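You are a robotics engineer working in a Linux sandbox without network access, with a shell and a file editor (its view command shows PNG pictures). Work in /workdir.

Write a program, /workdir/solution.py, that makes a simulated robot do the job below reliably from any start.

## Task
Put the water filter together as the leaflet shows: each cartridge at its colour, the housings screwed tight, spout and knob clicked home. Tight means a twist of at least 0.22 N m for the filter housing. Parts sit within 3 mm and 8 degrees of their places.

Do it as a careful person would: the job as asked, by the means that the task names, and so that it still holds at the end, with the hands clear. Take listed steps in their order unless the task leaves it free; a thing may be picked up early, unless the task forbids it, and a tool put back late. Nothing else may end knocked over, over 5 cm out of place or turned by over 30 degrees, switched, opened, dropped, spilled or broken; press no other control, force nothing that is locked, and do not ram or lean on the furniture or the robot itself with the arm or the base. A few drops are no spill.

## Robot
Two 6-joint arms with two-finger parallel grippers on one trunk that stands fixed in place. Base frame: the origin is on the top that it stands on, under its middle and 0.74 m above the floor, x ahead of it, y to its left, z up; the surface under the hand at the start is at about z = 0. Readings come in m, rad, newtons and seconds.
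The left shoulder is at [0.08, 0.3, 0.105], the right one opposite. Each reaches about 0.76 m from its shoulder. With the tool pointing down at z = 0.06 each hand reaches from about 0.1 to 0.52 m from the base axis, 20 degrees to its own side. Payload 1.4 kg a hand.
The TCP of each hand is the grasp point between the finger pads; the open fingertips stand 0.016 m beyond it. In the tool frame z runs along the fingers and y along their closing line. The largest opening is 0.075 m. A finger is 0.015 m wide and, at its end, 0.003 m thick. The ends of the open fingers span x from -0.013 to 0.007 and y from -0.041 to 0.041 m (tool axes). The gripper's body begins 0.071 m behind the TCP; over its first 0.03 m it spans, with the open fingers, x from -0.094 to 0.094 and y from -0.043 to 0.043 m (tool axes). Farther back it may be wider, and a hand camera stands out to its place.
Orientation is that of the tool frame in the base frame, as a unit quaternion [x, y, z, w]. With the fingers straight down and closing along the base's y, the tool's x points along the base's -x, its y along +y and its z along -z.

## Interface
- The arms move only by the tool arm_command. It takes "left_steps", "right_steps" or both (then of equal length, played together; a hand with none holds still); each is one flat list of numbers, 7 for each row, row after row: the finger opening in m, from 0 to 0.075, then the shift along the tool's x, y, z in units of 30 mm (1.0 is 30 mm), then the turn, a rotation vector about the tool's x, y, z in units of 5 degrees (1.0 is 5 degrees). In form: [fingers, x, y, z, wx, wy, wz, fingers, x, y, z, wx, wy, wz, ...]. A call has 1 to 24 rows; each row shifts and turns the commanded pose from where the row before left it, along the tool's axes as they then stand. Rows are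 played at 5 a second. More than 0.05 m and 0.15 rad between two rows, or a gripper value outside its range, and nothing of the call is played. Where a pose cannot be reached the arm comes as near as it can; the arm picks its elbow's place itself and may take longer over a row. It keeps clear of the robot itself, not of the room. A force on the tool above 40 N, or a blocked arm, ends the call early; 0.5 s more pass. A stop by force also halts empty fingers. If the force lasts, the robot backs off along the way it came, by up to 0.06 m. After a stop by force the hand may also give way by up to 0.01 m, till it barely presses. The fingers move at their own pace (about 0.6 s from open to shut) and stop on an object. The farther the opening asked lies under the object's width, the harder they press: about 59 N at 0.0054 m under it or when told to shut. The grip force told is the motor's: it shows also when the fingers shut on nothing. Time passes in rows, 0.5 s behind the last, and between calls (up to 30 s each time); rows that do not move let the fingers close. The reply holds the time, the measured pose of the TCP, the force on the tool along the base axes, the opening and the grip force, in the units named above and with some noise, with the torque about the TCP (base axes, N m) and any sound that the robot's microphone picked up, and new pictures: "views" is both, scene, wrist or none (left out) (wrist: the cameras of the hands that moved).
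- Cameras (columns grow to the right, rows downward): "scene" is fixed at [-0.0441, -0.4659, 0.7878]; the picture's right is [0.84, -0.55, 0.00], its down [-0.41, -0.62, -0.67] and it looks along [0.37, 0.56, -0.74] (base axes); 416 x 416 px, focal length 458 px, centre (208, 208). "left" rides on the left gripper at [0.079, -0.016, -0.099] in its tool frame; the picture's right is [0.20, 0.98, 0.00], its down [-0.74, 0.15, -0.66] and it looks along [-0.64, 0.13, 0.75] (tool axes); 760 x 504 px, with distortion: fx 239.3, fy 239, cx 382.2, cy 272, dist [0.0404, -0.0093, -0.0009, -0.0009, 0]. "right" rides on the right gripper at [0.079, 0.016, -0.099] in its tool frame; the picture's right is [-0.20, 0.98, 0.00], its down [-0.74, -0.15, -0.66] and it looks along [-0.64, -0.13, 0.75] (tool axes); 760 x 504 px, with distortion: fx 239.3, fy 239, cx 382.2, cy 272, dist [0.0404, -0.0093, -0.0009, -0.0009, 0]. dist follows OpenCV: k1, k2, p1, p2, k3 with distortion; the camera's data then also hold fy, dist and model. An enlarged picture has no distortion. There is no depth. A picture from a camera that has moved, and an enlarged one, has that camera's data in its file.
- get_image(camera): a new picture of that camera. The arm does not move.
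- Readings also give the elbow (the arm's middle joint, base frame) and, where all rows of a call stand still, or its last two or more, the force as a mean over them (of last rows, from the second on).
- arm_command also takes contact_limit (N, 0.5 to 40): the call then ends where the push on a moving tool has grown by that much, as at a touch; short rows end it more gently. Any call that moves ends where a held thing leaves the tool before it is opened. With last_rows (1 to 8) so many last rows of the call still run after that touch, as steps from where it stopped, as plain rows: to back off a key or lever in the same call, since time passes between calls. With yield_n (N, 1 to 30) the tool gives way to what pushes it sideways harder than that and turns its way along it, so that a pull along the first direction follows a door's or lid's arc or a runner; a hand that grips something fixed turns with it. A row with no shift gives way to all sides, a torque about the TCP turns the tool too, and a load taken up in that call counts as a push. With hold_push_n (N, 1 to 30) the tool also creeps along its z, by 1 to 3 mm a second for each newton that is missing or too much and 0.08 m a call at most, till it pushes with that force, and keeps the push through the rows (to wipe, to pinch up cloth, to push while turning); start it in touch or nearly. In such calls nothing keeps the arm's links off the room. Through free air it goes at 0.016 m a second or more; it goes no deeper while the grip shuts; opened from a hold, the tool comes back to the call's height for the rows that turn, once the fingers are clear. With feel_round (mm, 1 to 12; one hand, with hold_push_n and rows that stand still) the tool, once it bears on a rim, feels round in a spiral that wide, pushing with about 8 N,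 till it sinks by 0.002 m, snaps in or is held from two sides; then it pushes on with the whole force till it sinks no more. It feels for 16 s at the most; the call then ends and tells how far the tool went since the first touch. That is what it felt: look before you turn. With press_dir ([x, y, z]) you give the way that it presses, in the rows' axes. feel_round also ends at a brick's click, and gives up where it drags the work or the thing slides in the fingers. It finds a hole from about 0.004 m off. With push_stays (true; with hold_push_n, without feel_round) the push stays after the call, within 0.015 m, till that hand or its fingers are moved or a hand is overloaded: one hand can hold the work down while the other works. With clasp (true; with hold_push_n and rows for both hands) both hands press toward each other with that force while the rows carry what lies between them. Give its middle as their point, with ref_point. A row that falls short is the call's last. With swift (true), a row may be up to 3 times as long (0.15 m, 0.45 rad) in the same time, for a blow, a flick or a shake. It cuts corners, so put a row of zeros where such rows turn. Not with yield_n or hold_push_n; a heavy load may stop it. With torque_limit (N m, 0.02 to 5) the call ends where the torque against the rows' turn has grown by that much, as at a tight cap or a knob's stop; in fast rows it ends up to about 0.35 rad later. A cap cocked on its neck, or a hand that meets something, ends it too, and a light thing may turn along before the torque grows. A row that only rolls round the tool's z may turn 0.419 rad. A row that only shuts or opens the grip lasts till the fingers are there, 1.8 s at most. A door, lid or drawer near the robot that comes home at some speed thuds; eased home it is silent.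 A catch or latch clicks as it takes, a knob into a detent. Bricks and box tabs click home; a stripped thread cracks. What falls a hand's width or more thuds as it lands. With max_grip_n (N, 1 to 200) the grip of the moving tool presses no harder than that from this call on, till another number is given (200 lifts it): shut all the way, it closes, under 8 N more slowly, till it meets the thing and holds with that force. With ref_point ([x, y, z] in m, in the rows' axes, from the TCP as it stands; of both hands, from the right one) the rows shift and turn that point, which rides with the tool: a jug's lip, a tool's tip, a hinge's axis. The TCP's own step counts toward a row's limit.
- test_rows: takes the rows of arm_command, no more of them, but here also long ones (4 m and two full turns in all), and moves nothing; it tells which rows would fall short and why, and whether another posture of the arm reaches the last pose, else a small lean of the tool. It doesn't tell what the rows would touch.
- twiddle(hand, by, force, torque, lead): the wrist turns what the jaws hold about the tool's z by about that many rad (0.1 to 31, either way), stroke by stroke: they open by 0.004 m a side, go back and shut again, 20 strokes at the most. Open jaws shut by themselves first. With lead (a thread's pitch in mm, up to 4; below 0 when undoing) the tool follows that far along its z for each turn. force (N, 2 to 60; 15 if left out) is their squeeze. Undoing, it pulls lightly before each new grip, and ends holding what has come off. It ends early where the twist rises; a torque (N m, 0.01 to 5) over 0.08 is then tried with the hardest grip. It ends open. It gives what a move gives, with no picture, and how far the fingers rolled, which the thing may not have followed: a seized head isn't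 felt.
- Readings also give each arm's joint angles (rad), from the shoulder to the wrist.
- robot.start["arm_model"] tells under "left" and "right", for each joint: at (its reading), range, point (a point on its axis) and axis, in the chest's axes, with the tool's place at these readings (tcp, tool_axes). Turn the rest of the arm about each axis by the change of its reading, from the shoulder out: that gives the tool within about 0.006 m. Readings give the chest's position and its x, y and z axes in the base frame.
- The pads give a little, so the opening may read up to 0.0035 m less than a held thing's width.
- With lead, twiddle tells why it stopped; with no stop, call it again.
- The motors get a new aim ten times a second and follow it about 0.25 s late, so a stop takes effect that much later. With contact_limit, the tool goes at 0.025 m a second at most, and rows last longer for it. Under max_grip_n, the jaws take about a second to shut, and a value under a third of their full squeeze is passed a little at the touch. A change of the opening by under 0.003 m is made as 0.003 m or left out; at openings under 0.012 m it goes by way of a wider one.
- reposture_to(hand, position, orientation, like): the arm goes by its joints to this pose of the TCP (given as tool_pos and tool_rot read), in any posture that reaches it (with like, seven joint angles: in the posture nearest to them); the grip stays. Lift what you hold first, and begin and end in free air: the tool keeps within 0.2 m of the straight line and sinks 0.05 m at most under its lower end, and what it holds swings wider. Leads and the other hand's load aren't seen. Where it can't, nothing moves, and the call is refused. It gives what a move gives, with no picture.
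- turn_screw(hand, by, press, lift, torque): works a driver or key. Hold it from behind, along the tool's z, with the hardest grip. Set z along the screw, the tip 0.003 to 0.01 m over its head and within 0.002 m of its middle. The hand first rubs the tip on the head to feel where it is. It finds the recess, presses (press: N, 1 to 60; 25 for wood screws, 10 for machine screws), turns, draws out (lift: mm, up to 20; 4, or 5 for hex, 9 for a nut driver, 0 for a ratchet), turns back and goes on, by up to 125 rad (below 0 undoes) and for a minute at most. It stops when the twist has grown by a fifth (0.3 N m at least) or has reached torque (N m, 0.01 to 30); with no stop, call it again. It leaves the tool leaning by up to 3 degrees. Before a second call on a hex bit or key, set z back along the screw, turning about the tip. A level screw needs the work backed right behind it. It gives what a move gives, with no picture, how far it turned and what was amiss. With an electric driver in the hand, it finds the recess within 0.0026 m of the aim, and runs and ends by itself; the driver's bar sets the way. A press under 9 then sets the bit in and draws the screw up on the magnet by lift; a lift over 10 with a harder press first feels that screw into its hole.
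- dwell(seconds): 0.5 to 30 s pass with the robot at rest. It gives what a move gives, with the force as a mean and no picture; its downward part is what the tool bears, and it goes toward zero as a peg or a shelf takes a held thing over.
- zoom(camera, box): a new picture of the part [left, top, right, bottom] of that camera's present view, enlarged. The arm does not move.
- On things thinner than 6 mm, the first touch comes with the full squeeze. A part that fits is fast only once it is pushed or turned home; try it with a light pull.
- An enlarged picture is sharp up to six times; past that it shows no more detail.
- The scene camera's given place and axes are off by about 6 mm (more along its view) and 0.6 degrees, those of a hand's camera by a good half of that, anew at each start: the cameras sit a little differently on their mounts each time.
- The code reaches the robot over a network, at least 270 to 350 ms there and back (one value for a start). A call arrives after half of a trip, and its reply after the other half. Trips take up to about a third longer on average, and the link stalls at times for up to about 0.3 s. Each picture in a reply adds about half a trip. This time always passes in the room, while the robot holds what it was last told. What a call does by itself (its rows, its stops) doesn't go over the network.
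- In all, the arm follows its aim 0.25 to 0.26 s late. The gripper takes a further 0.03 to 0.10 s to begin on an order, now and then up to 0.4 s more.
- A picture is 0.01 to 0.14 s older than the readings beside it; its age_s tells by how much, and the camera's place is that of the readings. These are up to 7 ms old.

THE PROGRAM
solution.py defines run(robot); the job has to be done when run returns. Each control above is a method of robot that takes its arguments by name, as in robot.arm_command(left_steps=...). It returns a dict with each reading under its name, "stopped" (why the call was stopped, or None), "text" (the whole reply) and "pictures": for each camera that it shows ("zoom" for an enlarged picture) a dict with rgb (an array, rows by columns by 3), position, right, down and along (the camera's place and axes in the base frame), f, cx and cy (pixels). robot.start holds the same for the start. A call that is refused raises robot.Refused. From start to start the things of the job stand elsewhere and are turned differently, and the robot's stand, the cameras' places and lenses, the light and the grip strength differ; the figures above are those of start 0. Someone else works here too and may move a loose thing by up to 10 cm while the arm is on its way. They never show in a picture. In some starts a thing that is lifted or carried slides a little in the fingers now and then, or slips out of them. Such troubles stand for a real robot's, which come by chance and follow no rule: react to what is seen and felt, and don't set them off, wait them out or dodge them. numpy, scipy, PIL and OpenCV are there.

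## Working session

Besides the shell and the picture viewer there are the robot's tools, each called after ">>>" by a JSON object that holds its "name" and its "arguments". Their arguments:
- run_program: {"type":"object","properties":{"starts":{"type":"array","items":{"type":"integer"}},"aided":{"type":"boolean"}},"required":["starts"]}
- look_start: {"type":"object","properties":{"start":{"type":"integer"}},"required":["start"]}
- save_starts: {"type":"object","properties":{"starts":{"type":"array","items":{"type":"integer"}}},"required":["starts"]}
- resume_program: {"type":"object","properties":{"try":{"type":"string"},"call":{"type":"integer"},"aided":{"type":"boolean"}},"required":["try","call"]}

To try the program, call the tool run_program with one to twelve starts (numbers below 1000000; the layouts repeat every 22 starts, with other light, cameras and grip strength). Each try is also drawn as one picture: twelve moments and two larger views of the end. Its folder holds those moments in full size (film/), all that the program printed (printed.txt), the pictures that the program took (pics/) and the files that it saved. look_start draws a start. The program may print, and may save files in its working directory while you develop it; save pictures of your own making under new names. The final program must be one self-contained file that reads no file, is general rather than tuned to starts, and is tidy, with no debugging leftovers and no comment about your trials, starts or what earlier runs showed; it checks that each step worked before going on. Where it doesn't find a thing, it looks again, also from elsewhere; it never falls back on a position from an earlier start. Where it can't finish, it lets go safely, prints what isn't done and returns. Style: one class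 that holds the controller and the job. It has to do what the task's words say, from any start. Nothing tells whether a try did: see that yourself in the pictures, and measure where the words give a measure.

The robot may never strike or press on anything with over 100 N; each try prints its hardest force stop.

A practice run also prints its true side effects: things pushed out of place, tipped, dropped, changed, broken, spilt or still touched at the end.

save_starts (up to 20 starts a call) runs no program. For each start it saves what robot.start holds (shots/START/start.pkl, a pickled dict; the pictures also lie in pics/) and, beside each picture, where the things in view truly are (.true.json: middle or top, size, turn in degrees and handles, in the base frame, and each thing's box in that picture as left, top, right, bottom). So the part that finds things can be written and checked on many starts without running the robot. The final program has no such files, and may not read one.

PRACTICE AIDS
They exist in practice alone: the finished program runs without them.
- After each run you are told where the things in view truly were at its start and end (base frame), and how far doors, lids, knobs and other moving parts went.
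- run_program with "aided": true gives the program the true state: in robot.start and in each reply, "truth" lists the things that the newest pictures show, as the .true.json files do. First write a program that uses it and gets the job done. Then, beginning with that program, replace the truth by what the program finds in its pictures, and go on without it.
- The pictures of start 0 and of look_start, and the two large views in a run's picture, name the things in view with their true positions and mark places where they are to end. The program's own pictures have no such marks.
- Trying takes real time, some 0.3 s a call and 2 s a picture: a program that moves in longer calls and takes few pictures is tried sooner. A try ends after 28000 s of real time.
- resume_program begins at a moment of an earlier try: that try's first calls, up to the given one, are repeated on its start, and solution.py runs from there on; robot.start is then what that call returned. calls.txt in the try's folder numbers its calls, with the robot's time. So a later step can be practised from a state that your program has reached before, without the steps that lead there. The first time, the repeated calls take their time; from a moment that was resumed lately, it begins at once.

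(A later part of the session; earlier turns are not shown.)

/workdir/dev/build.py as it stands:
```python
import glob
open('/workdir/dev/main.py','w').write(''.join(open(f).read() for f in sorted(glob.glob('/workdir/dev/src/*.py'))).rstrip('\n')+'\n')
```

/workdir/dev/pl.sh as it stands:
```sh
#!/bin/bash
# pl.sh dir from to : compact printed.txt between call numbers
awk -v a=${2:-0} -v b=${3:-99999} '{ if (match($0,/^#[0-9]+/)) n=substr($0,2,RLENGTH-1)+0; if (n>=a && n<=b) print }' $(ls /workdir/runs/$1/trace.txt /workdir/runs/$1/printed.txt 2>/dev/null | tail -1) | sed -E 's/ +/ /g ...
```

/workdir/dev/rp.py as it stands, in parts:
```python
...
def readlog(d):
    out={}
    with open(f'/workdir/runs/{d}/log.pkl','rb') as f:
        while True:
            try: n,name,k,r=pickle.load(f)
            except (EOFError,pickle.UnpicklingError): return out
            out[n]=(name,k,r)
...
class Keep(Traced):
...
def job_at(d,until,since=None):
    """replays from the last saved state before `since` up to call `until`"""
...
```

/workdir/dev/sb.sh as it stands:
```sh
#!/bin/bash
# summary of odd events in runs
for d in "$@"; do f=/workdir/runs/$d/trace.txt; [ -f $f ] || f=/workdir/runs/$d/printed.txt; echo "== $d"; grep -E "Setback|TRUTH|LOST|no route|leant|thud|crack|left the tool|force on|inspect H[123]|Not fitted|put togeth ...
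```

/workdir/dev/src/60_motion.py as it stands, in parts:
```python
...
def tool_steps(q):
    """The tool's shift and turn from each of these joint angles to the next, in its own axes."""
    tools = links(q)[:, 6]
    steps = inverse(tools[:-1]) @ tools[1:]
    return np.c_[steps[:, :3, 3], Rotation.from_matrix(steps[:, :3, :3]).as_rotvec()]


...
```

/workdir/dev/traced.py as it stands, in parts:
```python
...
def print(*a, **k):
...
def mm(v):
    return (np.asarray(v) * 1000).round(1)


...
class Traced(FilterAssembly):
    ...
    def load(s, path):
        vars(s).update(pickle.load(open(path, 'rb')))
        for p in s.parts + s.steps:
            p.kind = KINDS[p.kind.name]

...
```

>>> {"name": "run_program", "arguments": {"starts": [1,0,5,7,8,9], "aided": true}}

```text
start 1: the program ran to its end; ended at 2383 s after 1017 calls; force stops 0; side effects: none; picture: runs/035_start1/film.png
truly, at the start (base frame, m): housing seal middle [0.415, 0.24, 0.021], turned -90.0 degrees; sediment cartridge middle [0.254, 0.248, 0.055], turned 47.0 degrees; housing seal middle [0.415, 0.148, 0.021], turned -90.0 degrees; carbon cartridge middle [0.301, 0.327, 0.055], turned -11.0 degrees; housing seal middle [0.415, 0.056, 0.021], turned -90.0 degrees; ceramic cartridge middle [0.223, 0.36, 0.055], turned 135.0 degrees; filter housing middle [0.221, -0.169, 0.037], turned 86.0 degrees; filter housing middle [0.217, -0.306, 0.037], turned 172.0 degrees; filter housing middle [0.413, -0.269, 0.037], turned 91.0 degrees; filter spout middle [0.43, -0.148, 0.087], turned -90.0 degrees; flow knob middle [0.473, -0.101, 0.021], turned 45.0 degrees; grey filter board middle [0.355, 0.045, 0.014], turned -90.0 degrees; water filter base middle [0.28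, 0.045, 0.046], turned -90.0 degrees; leaflet middle [0.639, 0.047, 0.133], turned -92.0 degrees
truly, at the end (base frame, m): housing seal middle [0.279, 0.002, 0.048], turned -83.0 degrees; sediment cartridge middle [0.28, 0.165, 0.107], turned 18.0 degrees; housing seal middle [0.279, 0.165, 0.048], turned -23.0 degrees; carbon cartridge middle [0.28, 0.083, 0.107], turned -56.0 degrees; housing seal middle [0.279, 0.084, 0.048], turned -48.0 degrees; ceramic cartridge middle [0.279, 0.001, 0.107], turned 30.0 degrees; filter housing middle [0.279, 0.001, 0.106], turned 17.0 degrees; filter housing middle [0.28, 0.165, 0.106], turned -121.0 degrees; filter housing middle [0.28, 0.083, 0.106], turned -11.0 degrees; filter spout middle [0.432, -0.148, 0.087], turned -89.0 degrees; flow knob middle [0.253, -0.069, 0.06], turned -75.0 degrees
Not fitted: chrome spout.

start 0: the program ran to its end; ended at 1531 s after 682 calls; force stops 0; side effects: none; picture: runs/035_start0/film.png
truly, at the start (base frame, m): housing seal middle [0.415, 0.29, 0.021], turned -90.0 degrees; sediment cartridge middle [0.273, 0.345, 0.055], turned -5.0 degrees; housing seal middle [0.415, 0.198, 0.021], turned -90.0 degrees; carbon cartridge middle [0.33, 0.37, 0.055], turned -90.0 degrees; housing seal middle [0.415, 0.106, 0.021], turned -90.0 degrees; ceramic cartridge middle [0.205, 0.399, 0.055], turned 167.0 degrees; filter housing middle [0.245, -0.13, 0.066], turned -90.0 degrees; filter housing middle [0.267, -0.263, 0.037], turned -166.0 degrees; filter housing middle [0.34, -0.175, 0.066], turned -90.0 degrees; filter spout middle [0.43, -0.098, 0.087], turned -90.0 degrees; flow knob middle [0.474, 0.065, 0.021], turned 41.0 degrees; grey filter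 board middle [0.355, 0.095, 0.014], turned -90.0 degrees; water filter base middle [0.28, 0.095, 0.046], turned -90.0 degrees; leaflet middle [0.644, 0.077, 0.133], turned -92.0 degrees
truly, at the end (base frame, m): housing seal middle [0.28, 0.052, 0.048], turned -105.0 degrees; sediment cartridge middle [0.28, 0.215, 0.107], turned -47.0 degrees; carbon cartridge middle [0.279, 0.133, 0.107], turned -150.0 degrees; housing seal middle [0.28, 0.133, 0.048], turned -46.0 degrees; ceramic cartridge middle [0.279, 0.052, 0.107], turned 61.0 degrees; filter housing middle [0.28, 0.215, 0.106], turned -50.0 degrees; filter housing middle [0.28, 0.051, 0.106], turned -139.0 degrees; filter housing middle [0.28, 0.133, 0.106], turned -50.0 degrees; flow knob middle [0.254, -0.019, 0.06], turned 9.0 degrees
The filter is put together.

start 5: the program ran to its end; ended at 1834 s after 841 calls; force stops 0; side effects: none; picture: runs/035_start5/film.png
truly, at the start (base frame, m): housing seal middle [0.365, 0.39, 0.021], turned -90.0 degrees; sediment cartridge middle [0.225, 0.403, 0.055], turned -118.0 degrees; housing seal middle [0.365, 0.298, 0.021], turned -90.0 degrees; carbon cartridge middle [0.28, 0.47, 0.055], turned -90.0 degrees; housing seal middle [0.365, 0.206, 0.021], turned -90.0 degrees; ceramic cartridge middle [0.265, 0.542, 0.055], turned 143.0 degrees; filter housing middle [0.195, -0.03, 0.066], turned -90.0 degrees; filter housing middle [0.158, -0.113, 0.037], turned -122.0 degrees; filter spout middle [0.38, 0.002, 0.087], turned -90.0 degrees; flow knob middle [0.445, 0.068, 0.021], turned -177.0 degrees; grey filter board middle [0.305, 0.195, 0.014], turned -90.0 degrees; leaflet middle [0.59, 0.216, 0.133], turned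 -89.0 degrees; water filter base middle [0.23, 0.195, 0.046], turned -90.0 degrees
truly, at the end (base frame, m): housing seal middle [0.228, 0.152, 0.048], turned 110.0 degrees; sediment cartridge middle [0.228, 0.315, 0.107], turned -148.0 degrees; housing seal middle [0.228, 0.316, 0.048], turned -14.0 degrees; carbon cartridge middle [0.229, 0.233, 0.107], turned -134.0 degrees; housing seal middle [0.228, 0.233, 0.048], turned -3.0 degrees; ceramic cartridge middle [0.229, 0.152, 0.107], turned 58.0 degrees; filter housing middle [0.228, 0.315, 0.106], turned 10.0 degrees; filter housing middle [0.229, 0.151, 0.106], turned -141.0 degrees; filter housing middle [0.229, 0.233, 0.106], turned -38.0 degrees; filter spout middle [0.249, 0.028, 0.125], turned -91.0 degrees; flow knob middle [0.203, 0.081, 0.06], turned -75.0 degrees; water filter base middle [0.229, 0.195, 0.046], turned -90.0 degrees
The filter is put together.

start 7: the program ran to its end; ended at 1619 s after 714 calls; force stops 0; side effects: none; picture: runs/035_start7/film.png
truly, at the start (base frame, m): housing seal middle [0.415, 0.34, 0.021], turned -90.0 degrees; sediment cartridge middle [0.305, 0.391, 0.055], turned 65.0 degrees; housing seal middle [0.415, 0.248, 0.021], turned -90.0 degrees; carbon cartridge middle [0.367, 0.42, 0.055], turned -81.0 degrees; housing seal middle [0.415, 0.156, 0.021], turned -90.0 degrees; ceramic cartridge middle [0.23, 0.481, 0.055], turned -56.0 degrees; filter housing middle [0.245, -0.08, 0.066], turned -90.0 degrees; filter housing middle [0.29, -0.222, 0.036], turned -28.0 degrees; filter housing middle [0.325, -0.108, 0.037], turned -164.0 degrees; filter spout middle [0.43, -0.048, 0.087], turned -90.0 degrees; flow knob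 middle [0.451, 0.085, 0.021], turned -22.0 degrees; water filter base middle [0.28, 0.145, 0.046], turned -90.0 degrees; grey filter board middle [0.355, 0.145, 0.014], turned -90.0 degrees
truly, at the end (base frame, m): housing seal middle [0.279, 0.102, 0.048], turned 136.0 degrees; sediment cartridge middle [0.279, 0.265, 0.107], turned 32.0 degrees; housing seal middle [0.279, 0.265, 0.048], turned -21.0 degrees; carbon cartridge middle [0.28, 0.183, 0.107], turned -126.0 degrees; housing seal middle [0.279, 0.183, 0.048], turned -29.0 degrees; ceramic cartridge middle [0.279, 0.101, 0.107], turned -133.0 degrees; filter housing middle [0.28, 0.183, 0.106], turned -84.0 degrees; filter housing middle [0.279, 0.101, 0.106], turned -166.0 degrees; filter housing middle [0.28, 0.265, 0.106], turned -73.0 degrees; filter spout middle [0.299, -0.022, 0.125], turned -90.0 degrees; flow knob middle [0.253, 0.031, 0.06], turned 1.0 degrees
The filter is put together.

start 8: the program ran to its end; ended at 1447 s after 645 calls; force stops 0; side effects: none; picture: runs/035_start8/film.png
truly, at the start (base frame, m): housing seal middle [0.415, 0.29, 0.021], turned -90.0 degrees; sediment cartridge middle [0.216, 0.329, 0.055], turned 89.0 degrees; housing seal middle [0.415, 0.198, 0.021], turned -90.0 degrees; carbon cartridge middle [0.342, 0.396, 0.055], turned 93.0 degrees; housing seal middle [0.415, 0.106, 0.021], turned -90.0 degrees; ceramic cartridge middle [0.219, 0.428, 0.055], turned 101.0 degrees; filter housing middle [0.245, -0.13, 0.066], turned -90.0 degrees; filter housing middle [0.245, -0.22, 0.066], turned -90.0 degrees; filter housing middle [0.34, -0.175, 0.066], turned -90.0 degrees; filter spout middle [0.43, -0.098, 0.087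], turned -90.0 degrees; flow knob middle [0.501, 0.069, 0.021], turned 6.0 degrees; grey filter board middle [0.355, 0.095, 0.014], turned -90.0 degrees; water filter base middle [0.28, 0.095, 0.046], turned -90.0 degrees; leaflet middle [0.643, 0.167, 0.133], turned -87.0 degrees
truly, at the end (base frame, m): housing seal middle [0.279, 0.051, 0.048], turned -128.0 degrees; sediment cartridge middle [0.279, 0.216, 0.107], turned 31.0 degrees; housing seal middle [0.279, 0.216, 0.048], turned -33.0 degrees; carbon cartridge middle [0.28, 0.133, 0.107], turned 48.0 degrees; housing seal middle [0.28, 0.134, 0.048], turned -62.0 degrees; ceramic cartridge middle [0.279, 0.052, 0.107], turned 10.0 degrees; filter housing middle [0.28, 0.215, 0.106], turned -54.0 degrees; filter housing middle [0.28, 0.051, 0.106], turned -36.0 degrees; filter housing middle [0.28, 0.133, 0.106], turned -70.0 degrees; filter spout middle [0.3, -0.072, 0.125], turned -89.0 degrees; flow knob middle [0.253, -0.019, 0.06], turned -26.0 degrees
The filter is put together.

start 9: the program ran to its end; ended at 324 s after 122 calls; force stops 0; side effects: purifier seal0 is still touched; picture: runs/035_start9/film.png
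truly, at the start (base frame, m): housing seal middle [0.415, 0.34, 0.021], turned -90.0 degrees; sediment cartridge middle [0.275, 0.401, 0.055], turned -128.0 degrees; housing seal middle [0.415, 0.248, 0.021], turned -90.0 degrees; carbon cartridge middle [0.379, 0.46, 0.055], turned 152.0 degrees; housing seal middle [0.415, 0.156, 0.021], turned -90.0 degrees; ceramic cartridge middle [0.291, 0.559, 0.017], turned -179.0 degrees; filter housing middle [0.245, -0.08, 0.066], turned -90.0 degrees; filter housing middle [0.262, -0.18, 0.037], turned -97.0 degrees; filter housing middle [0.386, -0.133, 0.037], turned -14.0 degrees; filter spout middle [0.43, -0.048, 0.087], turned -90.0 degrees; flow knob middle [0.448, 0.089, 0.021], turned -81.0 degrees; water filter base middle [0.28, 0.145, 0.046], turned -90.0 degrees; grey filter board middle [0.355, 0.145, 0.014], turned -90.0 degrees
truly, at the end (base frame, m): housing seal middle [0.248, 0.453, 0.396], turned -140.0 degrees; sediment cartridge middle [0.275, 0.401, 0.055], turned -128.0 degrees; housing seal middle [0.28, 0.265, 0.048], turned -4.0 degrees; carbon cartridge middle [0.379, 0.46, 0.055], turned 151.0 degrees; housing seal middle [0.279, 0.183, 0.048], turned -30.0 degrees; ceramic cartridge middle [0.291, 0.559, 0.017], turned -179.0 degrees; filter housing middle [0.245, -0.08, 0.066], turned -90.0 degrees; filter housing middle [0.262, -0.18, 0.037], turned -97.0 degrees; filter housing middle [0.386, -0.133, 0.037], turned -14.0 degrees; filter spout middle [0.43, -0.049, 0.087], turned -90.0 degrees; flow knob middle [0.448, 0.089, 0.021], turned -81.0 degrees
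Not fitted: black seal, yellow cartridge, black cartridge, red cartridge, blue housing, blue housing, blue housing, teal knob, chrome spout.
```

```bash
cd /workdir/dev; N=45 ./sb.sh 035_start1 035_start9; ./sb.sh 035_start0 035_start5 035_start7 035_start8
```

```text
== 035_start1
      1  #256 stopped in row 19 (right hand): the held thing left the tool; the commanded pose is now the measured one
      1 #257 590s LOST blue housing [131.8 -423.2 53.5] ax [-100. -41. 994.]
      1 Setback: the housing slipped out of the fingers.
      1 #262 605s TRUTH filter housing [136. -422. 56.] 0 -113.0
      1  #518 stopped in row 15 (left hand): the held thing left the tool; the commanded pose is now the measured one
      1 Setback: the fingers missed the housing.
      1  inspect H1 [0, 50, 6] share 0.86 of 66 [-0.5 -45.8 132.8] ax [-3. 1. 1000.] moved [-0.3 -0. -22.1] ERR [0.4 0.3 -2.2] tilt 0.2/0
      1  no route (0.02, 0.5)
     12 Setback: stopped on the way.
      1 Not fitted: chrome spout.
== 035_start9
      1  inspect H2 [1, 10, 30] share 0.98 of 46 [-2.6 120.9 68.4] ax [176. -90. 980.] moved [-3. 1. 0.5] ERR [-0.3 0.7 -0.6] tilt 11.4/12
     24 Setback: there is no place for the seal.
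      1 Not fitted: black seal, yellow cartridge, black cartridge, red cartridge, blue housing, blue housing, blue housing, teal knob, chrome spout.
== 035_start0
      1  inspect H1 [-14, 51, 45] share 0.88 of 60 [1.5 36.2 162.9] ax [-10. -20. 1000.] moved [0. -0.2 -5.4] ERR [2. 1.1 -2.1] tilt 1.3/2
      1  inspect H1 [39, 41, 35] share 0.96 of 49 [-1.1 -410.2 62.3] ax [-212. 977. 31.] moved [-0.2 -0.1 3.2] ERR [-2. 2.5 -1. ] tilt 88.2/90
      1 The filter is put together.
== 035_start5
      1  inspect H1 [-15, 56, 53] share 0.97 of 60 [-3.7 117.8 164. ] ax [-5. 2. 1000.] moved [-1.3 -0.3 -3.5] ERR [1. 1.9 -2. ] tilt 0.3/1
      1  inspect H1 [-37, 38, 27] share 0.81 of 62 [-0.8 -46.3 150.9] ax [12. 16. 1000.] moved [0.1 0.8 -10.2] ERR [-0.1 0.6 -1.1] tilt 1.1/1
      1 Setback: the knob does not go onto its seat.
      1 The filter is put together.
== 035_start7
      1  #222 stopped in row 8 (left hand): the held thing left the tool; the commanded pose is now the measured one
      1 #223 509s LOST red cartridge [15.6 337.8 149. ] ax [-219. -197. 956.]
      1 Setback: the cartridge slipped out of the fingers.
      1 #226 514s TRUTH ceramic cartridge [-4. 331. 55.] 0 -58.0
      1 #275 622s TRUTH filter housing [11. -454. 27.] 90 -155.0
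      1 #275 622s LOST blue housing [33.5 -416.9 26.2] ax [-426. 890. 164.]
      1 Setback: something has been moved.
      1  inspect H2 [-22, 45, 49] share 0.97 of 58 [-0.2 -48.9 152.3] ax [20. 33. 999.] moved [0. -0.2 -10.2] ERR [1.9 -0. -0.7] tilt 2.2/2
      1  inspect H2 [37, 30, 43] share 0.90 of 58 [-1.4 -44.4 64.4] ax [15. 5. 1000.] moved [0.2 0.1 -0. ] ERR [2.4 1.9 -1.6] tilt 0.9/1
      1  #623 stopped in row 15 (left hand): the held thing left the tool; the commanded pose is now the measured one
      1  no route (0.02, 0.5)
      1 The filter is put together.
== 035_start8
      1 The filter is put together.
```

```bash
cd /workdir/dev; ./pl.sh 035_start9 85 125 | head -90
```

```text
#85 228s shut 5.3 17.1
#87 230s look l 116 0.82 
 inspect H0 [40, 32, 26] 0.97 of 40 [136.9 12.2 49. ] ax [-24. 6. 1000.] moved [-0.6 -0.1 1.3] ERR [-0.2 2.2 1. ] tilt 1.4/3
#89 238s look l 210 0.95 
 inspect H0 [55, 47, 41] 1.00 of 40 [0.3 37.2 93.8] ax [-6. -11. 1000.] moved [-0. -0. -0.1] ERR [-0.7 1.2 0.8] tilt 0.7/1
#93 246s lower 19.0 [0.5 38.1 84.1] ax [-1. 1. 1000.]
#94 246s look l 206 0.94 
 inspect H0 [57, 49, 43] 1.00 of 40 [0.6 37.9 84. ] ax [-0. -4. 1000.] moved [-0. 0.1 -0. ] ERR [-1.4 0.9 1. ] tilt 0.3/1
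#96 250s lower 3.0 [-0.6 37.7 67.2] ax [-0. 4. 1000.]
#97 250s look l 220 0.98 
 inspect H0 [56, 48, 42] 1.00 of 40 [-0.9 37.7 66.9] ax [2. -3. 1000.] moved [0.1 0. -0.1] ERR [-1.9 0.7 0.9] tilt 0.2/0
#101 258s lower 0 [-0.4 37.6 64.1] ax [-3. -0. 1000.]
#103 262s === step 1 black seal try 2
#106 265s look l 208 0.97 
#110 272s look l 207 0.96 
 black seal n1 29 1.00 0.41/0.50 [-0.7 37.9 44.5] ax [-13. 5. 1000.] moved [-0.8 -0.1 -1. ] ERR [0.2 -0.1 -1.5] tilt 0.8/0
#110 272s === step 1 black seal try 3
#111 272s === step 2 black seal try 1
#112 272s take black seal [135. 194.9 19. ] ax [0. -0. 1000.] left tilt 10 at [-25. -1.3 14.5]
#115 283s look l 66 0.88 
 black seal n1 42 0.66 0.19/0.52 [134.7 193.4 19.5] ax [3. -6. 1000.] moved [-0.2 -1.5 0.5] ERR [-0.3 -1.6 0.5] tilt 0.4/0
#118 291s shut 5.3 16.6
#120 293s look l 49 0.84 
 inspect H0 [36, 28, 22] 0.77 of 43 [134.3 193.8 49.9] ax [-19. -12. 1000.] moved [-0.6 -0. 0.4] ERR [0.3 -1.2 -0.1] tilt 1.3/2
Setback: there is no place for the seal.
#120 293s === recover
Setback: there is no place for the seal.
#120 293s === recover
Setback: there is no place for the seal.
#120 293s === recover
Setback: there is no place for the seal.
#120 293s === recover
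Setback: there is no place for the seal.
#120 293s === recover
Setback: there is no place for the seal.
#120 293s === recover
Setback: there is no place for the seal.
#120 293s === recover
Setback: there is no place for the seal.
#120 293s === recover
Setback: there is no place for the seal.
#120 293s === recover
Setback: there is no place for the seal.
#120 293s === recover
Setback: there is no place for the seal.
#120 293s === recover
Setback: there is no place for the seal.
#120 293s === recover
Setback: there is no place for the seal.
#120 293s === recover
Setback: there is no place for the seal.
#120 293s === recover
Setback: there is no place for the seal.
#120 293s === recover
Setback: there is no place for the seal.
#120 293s === recover
Setback: there is no place for the seal.
#120 293s === recover
Setback: there is no place for the seal.
#120 293s === recover
Setback: there is no place for the seal.
#120 293s === recover
Setback: there is no place for the seal.
#120 293s === recover
Setback: there is no place for the seal.
#120 293s === recover
Setback: there is no place for the seal.
#120 293s === recover
Setback: there is no place for the seal.
#120 293s === recover
Setback: there is no place for the seal.
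Not fitted: black seal, yellow cartridge, black cartridge, red cartridge, blue housing, blue housing, blue housing, teal knob, chrome spout.
#122 324s end; cpu 99
```

```bash
cd /workdir/dev; ./pl.sh 035_start1 505 535 | head -60; echo; ./pl.sh 035_start1 905 960 | head -90
```

```text
#507 1185s stroke 11 9 twist 0.05
#511 1197s stroke 11 9 twist 0.03
 #518 stopped in row 15 (left hand): the held thing left the tool; the commanded pose is now the measured one
#521 1218s stroke 11 9 twist 0.33
#527 1227s shut 53.1 30.8
 twist 0.29
 twist 0.39
 twist 0.6
#535 1238s look l 132 0.9 
 blue housing n1 74 0.91 0.60/1.00 [0.3 38.3 48.3] ax [2. 0. 1000.] moved [0.3 0.3 -1.2] ERR [0.3 0.3 -1.7] tilt 0.1/0
#535 1238s === step 7 blue housing try 4

#908 2080s stroke 11 8 twist 0.07
#914 2095s stroke 11 8 twist 0.06
#923 2114s stroke 11 8 twist 0.4
#926 2118s shut 53.1 30.1
 twist 0.29
 twist 0.47
 twist 0.48
 twist 0.52
#935 2130s look r 109 0.96 
 blue housing n1 74 0.89 0.39/0.68 [-0.2 -43.2 48. ] ax [1. -2. 1000.] moved [-0.2 0.7 -1.5] ERR [-0.2 0.7 -2. ] tilt 0.1/0
#935 2130s === step 8 blue housing try 8
#936 2130s === step 9 teal knob try 1
#937 2130s take teal knob [192.3 -145.5 10. ] ax [0. -0. 1000.] right tilt -30 at [1.3 -4.7 19.4]
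#941 2149s look r 45 0.71 
 teal knob n1 36 0.90 1.00/1.00 [193.8 -145.3 9.9] ax [8. -4. 1000.] moved [1.6 0.2 -0.1] ERR [-0.2 0.7 -0.1] tilt 0.5/0
#944 2156s shut 25.1 41.5
#946 2158s look r 49 0.78 
 inspect H0 [24, 19, 13] 1.00 of 21 [193. -144.2 33.1] ax [16. -13. 1000.] moved [0.1 1.3 -0.4] ERR [-1.9 0.7 -2.9] tilt 1.2/0
#952 2186s look r 92 0.89 
 inspect H0 [20, 16, 16] 0.90 of 21 [-27. -111.3 74.6] ax [30. -29. 999.] moved [-0.4 0.1 -0.3] ERR [-0.7 -0.6 2.6] tilt 2.4/2
#957 2194s lower 15.0 [-25.7 -114.9 63.8] ax [1. 2. 1000.]
#958 2194s look r 104 0.9 
 inspect H0 [25, 18, 15] 1.00 of 21 [-26.5 -113.9 63.8] ax [16. -10. 1000.] moved [-0.2 0.1 -0.2] ERR [-0.4 0. 1.8] tilt 1.1/1
```

```bash
cd /workdir/dev; ./pl.sh 035_start1 960 1020 | head -70; sed -n '/def job_at/,/^def /p' rp.py; grep -n "^def " rp.py; cat dbg.txt | head -130
```

```text
#963 2202s lower 13.0 [-27.4 -112.9 61.9] ax [5. 2. 1000.]
#965 2205s press 2.5 [-26.9 -114.2 51.8] ax [3. -3. 1000.] [-0.7, -0.3, 5.4] 
#966 2206s press 7 [-28.3 -113.9 50. ] ax [12. -1. 1000.] [0.0, -1.0, 9.5] 
 #967 heard: snap
#967 2208s press 12 [-29.6 -114.2 48.6] ax [14. 3. 1000.] [0.5, -1.2, 14.7] CLICK
#968 2209s press 16 [-29.3 -114.7 47.9] ax [16. 3. 1000.] [-2.2, 0.3, 20.8] CLICK
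#972 2216s look r 156 0.9 
 teal knob n1 41 1.00 1.00/1.00 [-26. -113.9 49.2] ax [-11. -0. 1000.] moved [-0.1 0.1 0.2] ERR [-0.1 0.1 0.2] tilt 0.7/0
#972 2216s === step 9 teal knob try 2
#973 2216s === step 10 chrome spout try 1
#974 2216s take chrome spout [150.2 -159.1 12.3] ax [-7. -66. 998.] right tilt 40 at [0.5 -0. 112.2]
 no route (0.02, 0.5)
#977 2238s look r 101 0.92 
 chrome spout n1 74 0.69 0.69/0.60 [149.6 -160.7 11.8] ax [10. -88. 996.] moved [0.7 -3.3 -0.6] ERR [3.7 -2.3 0.9] tilt 5.1/4
#977 2238s === step 10 chrome spout try 2
#978 2238s take chrome spout [149.6 -160.7 11.8] ax [10. -88. 996.] left tilt 60 at [-1.2 0. 86.9]
Setback: stopped on the way.
#982 2260s === recover
#982 2260s === step 10 chrome spout try 4
#983 2260s take chrome spout [149.6 -160.7 11.8] ax [10. -88. 996.] left tilt 80 at [-0. -1.8 101.3]
Setback: stopped on the way.
#985 2270s === recover
#985 2270s === step 10 chrome spout try 6
#986 2270s take chrome spout [149.6 -160.7 11.8] ax [10. -88. 996.] left tilt 80 at [-1.8 0. 101.3]
Setback: stopped on the way.
#988 2280s === recover
#988 2280s === step 10 chrome spout try 8
#989 2280s take chrome spout [149.6 -160.7 11.8] ax [10. -88. 996.] left tilt 60 at [-1.2 0. 111.9]
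Setback: stopped on the way.
#990 2284s === recover
#990 2284s === step 10 chrome spout try 10
#991 2284s take chrome spout [149.6 -160.7 11.8] ax [10. -88. 996.] left tilt 80 at [-0. -1.8 101.3]
Setback: stopped on the way.
#993 2296s === recover
#993 2296s === step 10 chrome spout try 12
#994 2296s take chrome spout [149.6 -160.7 11.8] ax [10. -88. 996.] left tilt 80 at [-1.8 0. 101.3]
Setback: stopped on the way.
#996 2306s === recover
#996 2306s === step 10 chrome spout try 14
#997 2306s take chrome spout [149.6 -160.7 11.8] ax [10. -88. 996.] left tilt 80 at [-0. -1.8 101.3]
Setback: stopped on the way.
#1000 2324s === recover
#1000 2324s === step 10 chrome spout try 16
#1001 2324s take chrome spout [149.6 -160.7 11.8] ax [10. -88. 996.] left tilt 60 at [-1.2 0. 86.9]
Setback: stopped on the way.
#1003 2335s === recover
#1003 2335s === step 10 chrome spout try 18
#1004 2335s take chrome spout [149.6 -160.7 11.8] ax [10. -88. 996.] left tilt 80 at [-1.8 0. 101.3]
Setback: stopped on the way.
#1005 2339s === recover
#1005 2339s === step 10 chrome spout try 20
#1006 2339s take chrome spout [149.6 -160.7 11.8] ax [10. -88. 996.] left tilt 80 at [-0. -1.8 101.3]
Setback: stopped on the way.
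#1010 2360s === recover
#1010 2360s === step 10 chrome spout try 22
#1011 2360s take chrome spout [149.6 -160.7 11.8] ax [10. -88. 996.] left tilt 80 at [-0. -1.8 101.3]
Setback: stopped on the way.
#1012 2364s === recover
#1012 2364s === step 10 chrome spout try 24
#1013 2364s take chrome spout [149.6 -160.7 11.8] ax [10. -88. 996.] left tilt 60 at [-1.2 0. 111.9]
Setback: stopped on the way.
Not fitted: chrome spout.
#1017 2383s end; cpu 241
def job_at(d,until,since=None):
    """replays from the last saved state before `since` up to call `until`"""
    log=readlog(d);ns=sorted(int(re.findall(r'state(\d+)',f)[0]) for f in glob.glob(f'/workdir/runs/{d}/state*.pkl'))
    ns=[n for n in ns if n<=(until-1 if since is None else since)];n=ns[-1] if ns else 0
    j=Keep(Again(log,n,until));j.views={};j.fits=[]
    if ns:
        j.load(f'/workdir/runs/{d}/state{n}.pkl');j.reply=[decoded(log[k][2]) for k in range(n,min(log)-1,-1) if log[k][0]!='get_image' and 'refused' not in log[k][2]][0]
        next(st for st in j.steps if st.part is None).tries-=1
    try: j.run()
    except Stop: pass
    return j
def pe(part,v,pose=None):
10:def readlog(d):
17:def decoded(r): return {**r,'pictures':{c:{**p,'rgb':cv2.imdecode(p['rgb'],1)} for c,p in r.get('pictures',{}).items()}}
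39:def job_at(d,until,since=None):
50:def pe(part,v,pose=None):
53:def crop(im,v,pts,k,pad=40):
55:def fitpic(j,f,k=3,vi=0,whole=False):
60:def loadfits(kind=None,pat='*'):
64:def xpic(x,pose=None,k=3,edges=True):
67:def fitto(im,w,h):
70:def loadmeta(kind=None,pat='*',held=None,where='/workdir/dev/fits/{}.meta'):


# ================================================================ development harness
import pickle, time, os, functools
RESUME = None
import builtins, sys


def print(*a, **k):
    if os.getcwd().endswith('/dev'):
        return builtins.print(*a, **k)
    with open('trace.txt', 'a') as h:
        builtins.print(*a, file=h)
    if str(a[0]).startswith(('Not fitted', 'The filter is')):
        builtins.print(*a)


np.set_printoptions(precision=3, suppress=True, linewidth=170)
KINDS = {k.name: k for k in (SEAL, CARTRIDGE, HOUSING, KNOB, SPOUT)}
TRUE_NAMES = {'seal': 'seal', 'cartridge': 'cartridge', 'housing': 'filter housing', 'knob': 'knob', 'spout': 'filter spout'}


def mm(v):
    return (np.asarray(v) * 1000).round(1)


class Logged:
    def __init__(s, robot, n=0):
        s._r, s._f, s.start, s.Refused, s.n, s.last, s.truth = robot, open('log.pkl', 'wb'), robot.start, robot.Refused, n, robot.start, []
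        s._put('start', {}, robot.start)

    def _put(s, name, k, r):
        r = dict(r)
        r['pictures'] = {c: {**p, 'rgb': cv2.imencode('.png', np.asarray(p['rgb']))[1]} for c, p in r.get('pictures', {}).items()}
        pickle.dump((s.n, name, k, r), s._f)
        s._f.flush()

    def __getattr__(s, name):
        f = getattr(s._r, name)

        def call(**k):
            s.n += 1
            try:
                r = f(**k)
            except s.Refused as e:
                s.n -= 1
                raise
            s._put(name, k, r)
            s.last = r if 'time' in r else s.last
            if r.get('pictures'):
                s.truth = r.get('truth', [])
            odd = [l for l in r['text'].split('\n') if not l.startswith(('left_', 'right_', 'chest', 'time', 'stopped', 'left joints allow', 'right joints allow')) and name != 'get_image']
            if r.get('stopped') or odd:
                print(f'      #{s.n}', r.get('stopped') or '', *odd)
            return r
        return call


def pname(p):
    return f'{p.colour} {p.kind.name}'


def pstr(p):
    return 'lost' if p.pose is None else f'{mm(p.pose[:3, 3])} ax {mm(p.pose[:3, 2]).round()}'


class Traced(FilterAssembly):
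    base_true = None
    keep_states = True

    def say(s, *a):
        print(f'#{s.robot.n} {s.robot.last.get("time", 0):.0f}s', *a, flush=True)

    def versus(s, p):
        for t in s.robot.truth:
            if t['name'] == 'water filter base':
                s.base_true = frame(np.array(t['centre']) * [1, 1, 0], turn(Z, math.radians(t['yaw'] + 90)))
        T = [t for t in s.robot.truth if TRUE_NAMES[p.kind.name] in t['name'] and (p.kind is not HOUSING or 'seal' not in t['name'])]
        s.true = None
        if s.base_true is None or not T or p.pose is None:
            return ''
        mid = middle_of(p.kind, p.pose) + (0.029 * p.pose[:3, 0] + 0.0025 * p.pose[:3, 2] if p.kind is SPOUT else 0)
        P = apply(inverse(s.base_true), np.array([t['centre'] for t in T]))
        i = np.argmin(norm(P - mid))
        s.true = P[i]
        return f'ERR {mm(mid - P[i])} tilt {math.degrees(math.acos(np.clip(p.pose[2, 2], -1, 1))):.1f}/{T[i].get("tilt", 0)}'

    def save(s):
        if s.keep_states:
            pickle.dump({k: v for k, v in vars(s).items() if k not in ('robot', 'reply')}, open(f'state{s.robot.n}.pkl', 'wb'))

    def load(s, path):
        vars(s).update(pickle.load(open(path, 'rb')))
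        for p in s.parts + s.steps:
            p.kind = KINDS[p.kind.name]

    def prepare(s):
        super().prepare()
        s.say('prepared; station', mm(s.station[:3, 3]), [st.colour for st in s.steps[3:6]])
        for p in s.parts:
            print('    ', pname(p), pstr(p), 'vote', round(p.vote, 2), s.versus(p))

    def advance(s, step):
        s.save()
        s.say('=== step', [st is step for st in s.steps].index(True), pname(step), 'try', step.tries)
        return super().advance(step)

    def recover(s, step):
        s.say('=== recover')
        return super().recover(step)

    def route(s, arm, goal, *a):
        r = super().route(arm, goal, *a)
        if r is None:
            print('      no route', a)
        return r

    def watch(s):
        known = vars(s).setdefault('known', [])
        for t in s.robot.truth:
            c = np.array(t['centre'])
            near = min(norm(c - s.robot.last[a.name + '_tool_pos']) for a in s.arms)
            if not any(n == t['name'] and norm(c - k) < 0.005 for n, k in known):
                if s.robot.n > 3 and sum(n == t['name'] for n, k in known) >= (3 if 'housing' in t['name'] else 1) and near > 0.11:
                    s.say('  TRUTH', t['name'], mm(c if s.base_true is None else apply(inverse(s.base_true), c[None])[0]), t.get('tilt'), t['yaw'])
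                if near > 0.11 or not any(a.held for a in s.arms):
                    known.append((t['name'], c))

    def look_scene(s):
        v = super().look_scene()
```

```bash
cd /workdir/dev; sed -n 1,38p rp.py; sed -n 130,260p dbg.txt
```

```text
"""replay of a logged try"""
import sys,glob,re
sys.path.insert(0,'/workdir/dev')
exec(open('/workdir/dev/build.py').read())
open('/workdir/dev/traced.py','w').write(open('/workdir/dev/main.py').read()+open('/workdir/dev/dbg.txt').read())
from traced import *
import traced,tool
from tool import show,plate,side,mont
class Stop(Exception): pass
def readlog(d):
    out={}
    with open(f'/workdir/runs/{d}/log.pkl','rb') as f:
        while True:
            try: n,name,k,r=pickle.load(f)
            except (EOFError,pickle.UnpicklingError): return out
            out[n]=(name,k,r)
def decoded(r): return {**r,'pictures':{c:{**p,'rgb':cv2.imdecode(p['rgb'],1)} for c,p in r.get('pictures',{}).items()}}
class Again:
    class Refused(Exception): pass
    def __init__(s,log,n,until): s.log,s.n,s.until,s.truth=log,n,until,[];s.start=s.last=decoded(log[min(log)][2])
    def __getattr__(s,name):
        def call(**k):
            if s.n>=s.until or s.n+1 not in s.log: raise Stop
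            s.n+=1;nm,k0,r=s.log[s.n]
            if nm!=name: print('DIVERGED at',s.n,nm,name);raise Stop
            if 'refused' in r: raise s.Refused(r['refused'])
            r=decoded(r);s.last=r if 'time' in r else s.last
            if r['pictures']: s.truth=r.get('truth',[])
            return r
        return call
class Keep(Traced):
    keep_states=False
    def look(s,arm):
        v=super().look(arm);v.n=s.robot.n;v.arm=arm;s.views[s.robot.n]=v;return v
    def look_scene(s):
        v=super().look_scene();v.n=s.robot.n;s.views[s.robot.n]=v;return v
    def measure(s,part,views,*a,**k):
        old=part.pose;f=super().measure(part,views,*a,**k);s.fits.append(Record(n=s.robot.n,part=part,old=old,views=views,args=a,fit=f,hiding=s.hiding(part)));return f
        v = super().look_scene()
        v.n = s.robot.n
        s.watch()
        return v

    def inspect(s, arm):
        old, s.hush = arm.in_hand, []
        super().inspect(arm)
        F, s.hush = s.hush, None
        k = int(np.argmax([f.support for f in F]))
        print(f'        inspect H{k}', [round(f.support) for f in F], f'share {F[k].share:.2f} of {F[k].good / max(F[k].share, .01):.0f}', pstr(arm.held),
              'moved', mm(middle_of(arm.held.kind, arm.held.pose) - middle_of(arm.held.kind, tool_pose(arm) @ old)), s.versus(arm.held))

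    def look(s, arm):
        v = super().look(arm)
        v.n = s.robot.n
        s.watch()
        s.say('  look', arm.name[0], v.fit.good, round(v.fit.share, 2), '' if v.fit.sound else 'UNS')
        return v

    def measure(s, part, views, *a, **k):
        old = part.pose
        f = super().measure(part, views, *a, **k)
        p = Record(kind=part.kind, pose=f.pose)
        if s.keep_states and not getattr(s, 'hush', None):
            lean = [Record(**{k: x for k, x in vars(v).items() if k not in ('image', 'colours', 'free', 'fit')}, free=cv2.imencode('.png', v.free)[1]) for v in views]
            s.versus(p)
            with open('fits.meta', 'ab') as h:
                pickle.dump(Record(n=s.robot.n, kind=part.kind.name, colour=part.colour, views=lean, old=old, pose=f.pose, args=a, true=s.true,
                                   held=getattr(s, 'hush', None) is not None, hiding=s.hiding(part), sound=f.sound), h)
        if getattr(s, 'hush', None) is not None:
            s.hush.append(f)
            return f
        print(f'        measure {pname(part)} n{len(views)} good {f.good} share {f.share:.2f} score {f.score:.2f}/{f.telling:.2f}', '' if f.sound else 'UNSOUND',
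              pstr(p), 'moved', mm(middle_of(part.kind, f.pose) - middle_of(part.kind, old)), s.versus(p))
        return f

    def lose(s, part):
        s.say('  LOST', pname(part), pstr(part))
        return super().lose(part)

    def take(s, arm, part, grip):
        s.say('take', pname(part), pstr(part), arm.name, f'tilt {math.degrees(math.atan2(-(grip[2, 0]), -grip[2, 2])):.0f} at {mm(grip[:3, 3])}')
        return super().take(arm, part, grip)

    def grip(s, arm, opening, *a, **k):
        w = super().grip(arm, opening, *a, **k)
        if opening == 0 and not getattr(s, 'quiet', False):
            s.say('  shut', mm(w), s.reply[arm.name + '_finger_force'])
        return w

    def lower(s, arm, pose, height):
        try:
            return super().lower(arm, pose, height)
        finally:
            s.say('  lower', mm(height), pstr(arm.held) if arm.held else '')

    def press(s, arm, pose, force, *a, **k):
        r = super().press(arm, pose, force, *a, **k)
        s.say('  press', force, pstr(arm.held), s.reply[arm.name + '_force'], 'CLICK' * s.clicked)
        return r

    def set_down(s, arm, pose):
        s.say('set down at', mm(pose[:3, 3]), pose[:3, 2])
        return super().set_down(arm, pose)

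    def best_stroke(s, *a):
        b = super().best_stroke(*a)
        s.say(f'screw {b[0].name} tilt {math.degrees(math.acos(-b[1][0, 2, 2])):.0f} x {15 * len(b[1]) - 15}')
        return b

    def stroke(s, arm, tools, squeeze, *a, **k):
        s.quiet = True
        t = super().stroke(arm, tools, squeeze, *a, **k)
        s.quiet = False
        s.say('  stroke', squeeze, len(tools), 'twist', t)
        return t

    def sweep(s, arm, tools, touching):
        t = super().sweep(arm, tools, touching)
        if touching and len(tools) == 2:
            print('        twist', t)
        return t


def run(robot):
    job = Traced(Logged(robot, RESUME[1] if RESUME else 0))
    if RESUME:
        job.load(f'/workdir/runs/{RESUME[0]}/state{RESUME[1]}.pkl')
        job.note(robot.start)
    job.run()
    job.say('end; cpu', round(time.process_time()))
```

```bash
cd /workdir/dev; cat > z1.py <<'EOF'
from rp import *
d='035_start1'
log=readlog(d)
op=Keep.play
def play(s,arm,path,touching=False):
    q0=arm.q.copy()
    r=op(s,arm,path,touching)
    if s.robot.n>=977:
        print(s.robot.n,arm.name,r,'goal',path[-1],'\n   q',arm.q,'aim',arm.aim,'err',mm(tool_steps(np.array([arm.q,path[-1]]))),s.reply[arm.name+'_force'],s.reply[arm.name+'_joint angles'], s.reply['text'].split('\n')[-1])
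    return r
Keep.play=play
j=job_at(d,992,974)
EOF
python z1.py 2>&1 | tail -40
```

```text
#973 0s === step 10 chrome spout try 1
#974 0s take chrome spout [ 150.2 -159.1   12.3] ax [ -7. -66. 998.] right tilt 40 at [  0.5  -0.  112.2]
      no route (0.02, 0.5)
#977 2238s   look r 101 0.92 
        measure chrome spout n1 good 74 share 0.69 score 0.69/0.60  [ 149.6 -160.7   11.8] ax [ 10. -88. 996.] moved [ 0.7 -3.3 -0.6] ERR [ 3.7 -2.3  0.9] tilt 5.1/4
#977 2238s === step 10 chrome spout try 2
#978 2238s take chrome spout [ 149.6 -160.7   11.8] ax [ 10. -88. 996.] left tilt 60 at [-1.2  0.  86.9]
980 right True goal [-0.7 -0.4 -0.3  1.3  0.  -0. ] 
   q [-0.7115 -0.4061 -0.2908  1.2923  0.0063 -0.006 ] aim [-0.7052 -0.4117 -0.2895  1.3051 -0.0058  0.0052] err [[-0.3  2.  -0.1 -3.2  4.6 -0.5]] [-1.0, -0.7, -0.6] [-0.712, -0.407, 0.0, 1.279, 1.293, 1.564, -0.007] chest axes: [[1.0, 0.0, 0.0], [0.0, 1.0, 0.0], [0.0, 0.0, 1.0]]
982 left False goal [-0.6682  0.4503 -0.0844  0.3711 -0.5885  0.5213] 
   q [-0.6546  0.4758 -0.0544  0.3916 -0.5881  0.5467] aim [-0.6706  0.4751 -0.0605  0.3577 -0.6036  0.5288] err [[-28.5   0.4  -7.2 -20.7 -55.   24.7]] [0.2, 0.1, 0.8] [0.654, 0.476, 0.0, 1.515, 0.393, 0.983, -0.548] chest axes: [[1.0, 0.0, 0.0], [0.0, 1.0, 0.0], [0.0, 0.0, 1.0]]
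Setback: stopped on the way.
#982 2260s === recover
#982 2260s === step 10 chrome spout try 4
#983 2260s take chrome spout [ 149.6 -160.7   11.8] ax [ 10. -88. 996.] left tilt 80 at [ -0.   -1.8 101.3]
985 left False goal [-1.2341  0.7168 -0.2594  0.3211  1.3403 -0.6691] 
   q [-1.222   0.7285 -0.1912  0.2814  1.3264 -0.6549] aim [-1.2365  0.7416 -0.2355  0.3077  1.3415 -0.6712] err [[-25.9  -5.8  -8.4   6.7 -17.5 -51.3]] [-0.1, -0.8, 2.0] [1.222, 0.728, 0.0, 1.382, 0.276, 2.899, 0.653] chest axes: [[1.0, 0.0, 0.0], [0.0, 1.0, 0.0], [0.0, 0.0, 1.0]]
Setback: stopped on the way.
#985 2270s === recover
#985 2270s === step 10 chrome spout try 6
#986 2270s take chrome spout [ 149.6 -160.7   11.8] ax [ 10. -88. 996.] left tilt 80 at [ -1.8   0.  101.3]
988 left False goal [-0.5987  0.3598  0.3431 -0.3557 -0.7828  0.302 ] 
   q [-0.5765  0.3817  0.3645 -0.3234 -0.7863  0.3435] aim [-0.5873  0.3845  0.367  -0.3691 -0.7978  0.3095] err [[-27.1  -3.7   4.6   1.1 -50.6  17.8]] [-0.4, -0.5, 0.7] [0.578, 0.382, 0.0, 1.934, -0.321, 0.785, -0.344] chest axes: [[1.0, 0.0, 0.0], [0.0, 1.0, 0.0], [0.0, 0.0, 1.0]]
Setback: stopped on the way.
#988 2280s === recover
#988 2280s === step 10 chrome spout try 8
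#989 2280s take chrome spout [ 149.6 -160.7   11.8] ax [ 10. -88. 996.] left tilt 60 at [ -1.2   0.  111.9]
990 left False goal [-0.6714  0.4483 -0.1801  0.4675 -0.5862  0.5186] 
   q [-0.6587  0.4726 -0.1341  0.475  -0.5801  0.5415] aim [-0.6738  0.4731 -0.1683  0.4721 -0.5851  0.5261] err [[-31.7  -0.2 -10.  -17.2 -59.5  27.3]] [-0.7, 1.3, -0.8] [0.658, 0.473, 0.0, 1.435, 0.476, 0.991, -0.543] chest axes: [[1.0, 0.0, 0.0], [0.0, 1.0, 0.0], [0.0, 0.0, 1.0]]
Setback: stopped on the way.
#990 2284s === recover
#990 2284s === step 10 chrome spout try 10
#991 2284s take chrome spout [ 149.6 -160.7   11.8] ax [ 10. -88. 996.] left tilt 80 at [ -0.   -1.8 101.3]
```

```bash
cd /workdir/dev; cat > z2.py <<'EOF'
from rp import *
import os
d=sys.argv[1]
ns=sorted(int(re.findall(r'state(\d+)',f)[0]) for f in glob.glob(f'/workdir/runs/{d}/state*.pkl'))
np.set_printoptions(precision=0,suppress=True,linewidth=200)
for n in ns:
    S=pickle.load(open(f'/workdir/runs/{d}/state{n}.pkl','rb'))
    print(n,' | '.join(f'{a.name[0]} lag {(a.aim-a.q)*1000} lo {a.slack[0]*1000} hi {a.slack[1]*1000}' for a in S['arms'][:1]))
EOF
python z2.py 035_start1 | sed -E 's/\.//g; s/ +/ /g' | tail -42; grep -n -B12 -A5 "missed the housing" /workdir/runs/035_start1/trace.txt | cut -c1-160
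```

```text
110 l lag [ -3 -11 -7 3 5 1] lo [ -4 -10 -11 -5 -6 -6] hi [ 3 11 9 6 5 3]
140 l lag [ 4 -10 -12 4 0 5] lo [ -5 -11 -11 -6 -6 -6] hi [ 4 11 10 5 6 5]
149 l lag [ 4 -2 -11 5 -3 1] lo [ -4 -10 -10 -5 -6 -5] hi [ 4 12 8 5 6 4]
150 l lag [ 4 -2 -11 5 -3 1] lo [ -4 -10 -10 -5 -6 -5] hi [ 4 12 8 5 6 4]
175 l lag [-4 -6 -8 4 4 -3] lo [ -4 -10 -10 -6 -6 -5] hi [ 5 12 10 5 6 6]
176 l lag [-4 -6 -8 4 4 -3] lo [ -4 -10 -10 -6 -6 -5] hi [ 5 12 10 5 6 6]
210 l lag [ 2 -5 -14 10 -3 3] lo [ -5 -9 -11 -5 -5 -6] hi [ 4 12 9 7 6 5]
211 l lag [ 2 -5 -14 10 -3 3] lo [ -5 -9 -11 -5 -5 -6] hi [ 4 12 9 7 6 5]
242 l lag [ 6 -13 -4 5 -6 9] lo [ -4 -11 -8 -6 -6 -6] hi [ 5 11 11 6 6 6]
243 l lag [ 6 -13 -4 5 -6 9] lo [ -4 -11 -8 -6 -6 -6] hi [ 5 11 11 6 6 6]
271 l lag [ -3 -7 6 -17 4 -2] lo [ -7 -10 -5 -9 -3 -10] hi [ 2 6 10 3 9 3]
276 l lag [ -3 -6 4 -14 3 -2] lo [ -7 -10 -5 -9 -3 -10] hi [ 2 6 10 3 9 3]
277 l lag [ -3 -6 4 -14 3 -2] lo [ -7 -10 -5 -9 -3 -10] hi [ 2 6 10 3 9 3]
278 l lag [ -3 -6 4 -14 3 -2] lo [ -7 -10 -5 -9 -3 -10] hi [ 2 6 10 3 9 3]
328 l lag [ -5 -5 8 -11 4 -4] lo [ -7 -10 -5 -9 -3 -10] hi [ 2 6 10 3 9 3]
396 l lag [-13 7 -5 5 5 -18] lo [ -8 -7 -7 -6 -5 -12] hi [0 7 9 6 5 4]
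397 l lag [-13 7 -5 5 5 -18] lo [ -8 -7 -7 -6 -5 -12] hi [0 7 9 6 5 4]
421 l lag [-15 -5 -0 -5 15 -8] lo [ -9 -7 -6 -6 0 -13] hi [-4 7 10 6 8 1]
461 l lag [ 4 -7 -11 9 -8 5] lo [ -5 -10 -10 -6 -7 -6] hi [ 4 12 10 7 6 5]
535 l lag [ -1 1 -8 -16 -38 7] lo [ -3 -12 -9 -15 -6 -1] hi [ 4 7 10 -6 4 7]
536 l lag [ -1 1 -8 -16 -38 7] lo [ -3 -12 -9 -15 -6 -1] hi [ 4 7 10 -6 4 7]
578 l lag [ 8 -3 48 -18 -24 -7] lo [ -3 -9 1 -15 -11 -3] hi [ 5 8 15 -5 2 3]
602 l lag [ -4 38 12 26 -64 -3] lo [-5 -5 0 -5 -7 -3] hi [ 4 33 8 15 3 4]
726 l lag [ 80 -19 57 -23 -98 11] lo [ -3 -15 12 -14 -13 -2] hi [10 25 21 4 2 8]
816 l lag [ 65 -17 41 -12 -81 8] lo [ -2 -16 12 -13 -15 -2] hi [11 25 24 5 1 8]
855 l lag [ 65 -15 38 -8 -81 9] lo [ -2 -16 12 -13 -15 -2] hi [11 25 24 5 1 8]
935 l lag [ 67 -16 41 -10 -83 10] lo [ -2 -16 12 -13 -15 -2] hi [11 25 24 5 1 8]
936 l lag [ 67 -16 41 -10 -83 10] lo [ -2 -16 12 -13 -15 -2] hi [11 25 24 5 1 8]
972 l lag [ 64 -18 44 -12 -78 7] lo [ -2 -16 12 -13 -15 -2] hi [11 25 24 5 1 8]
973 l lag [ 64 -18 44 -12 -78 7] lo [ -2 -16 12 -13 -15 -2] hi [11 25 24 5 1 8]
977 l lag [ 65 -17 43 -11 -80 10] lo [ -2 -16 12 -13 -15 -2] hi [11 25 24 5 1 8]
982 l lag [-16 -1 -6 -34 -15 -18] lo [ -2 -16 12 -13 -15 -2] hi [11 25 24 5 1 8]
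985 l lag [-14 13 -44 26 15 -16] lo [ -2 -16 12 -13 -15 -2] hi [11 25 24 5 1 8]
988 l lag [-11 3 3 -46 -12 -34] lo [ -2 -16 12 -13 -15 -2] hi [11 25 24 5 1 8]
990 l lag [-15 1 -34 -3 -5 -15] lo [ -2 -16 12 -13 -15 -2] hi [11 25 24 5 1 8]
993 l lag [ -5 11 -45 19 15 -26] lo [ -2 -16 12 -13 -15 -2] hi [11 25 24 5 1 8]
996 l lag [-10 11 -9 -54 -11 -34] lo [ -2 -16 12 -13 -15 -2] hi [11 25 24 5 1 8]
1000 l lag [-13 21 -82 38 17 -23] lo [ -2 -16 12 -13 -15 -2] hi [11 25 24 5 1 8]
1003 l lag [ -7 -1 -3 -20 -26 -18] lo [ -2 -16 12 -13 -15 -2] hi [11 25 24 5 1 8]
1005 l lag [-10 -17 -7 -52 -11 -44] lo [ -2 -16 12 -13 -15 -2] hi [11 25 24 5 1 8]
1010 l lag [ -3 10 -56 50 13 -13] lo [ -2 -16 12 -13 -15 -2] hi [11 25 24 5 1 8]
1012 l lag [-13 -18 -67 29 14 -6] lo [ -2 -16 12 -13 -15 -2] hi [11 25 24 5 1 8]
319-#567 1303s   lower 8.0 [ -0.6 -44.   67.2] ax [   3.   -1. 1000.]
320-#568 1303s   look r 136 0.86 
321-        inspect H0 [49, 42, 37] share 0.85 of 59 [ -0.9 -44.5  67.1] ax [   4.   -3. 1000.] moved [ 0.   0.1 -0. ] ERR [-0.7  1.3 -0.9] tilt 0.3/0
322-#572 1311s   lower 5.0 [ -0.5 -43.1  63.9] ax [   1.   -3. 1000.]
323-#574 1314s   press 2.5 [ -0.6 -44.1  57.3] ax [   7.    2. 1000.] [-0.2, 1.3, 4.7] 
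324-#578 1320s   look r 148 0.89 
325-        measure blue housing n1 good 75 share 0.89 score 0.70/0.97  [  0.3 -43.4  57.5] ax [   4.    4. 1000.] moved [ 0.6  0.8 -1.5] ERR [ 0.6  0.8 -1.5] t
326-#578 1320s === step 8 blue housing try 2
327-#579 1320s screw left tilt 25 x 105
328-#584 1336s   look l 148 0.97 
329-#594 1366s   stroke 11 8 twist 0.33
330-#600 1380s   shut 15.5 28.0
331:Setback: the fingers missed the housing.
332-#600 1380s === recover
333-#602 1384s === step 8 blue housing try 4
334-#603 1384s screw right tilt 25 x 105
335-#607 1398s   look r 111 0.98 
336-#612 1414s   stroke 11 8 twist 0.11
```

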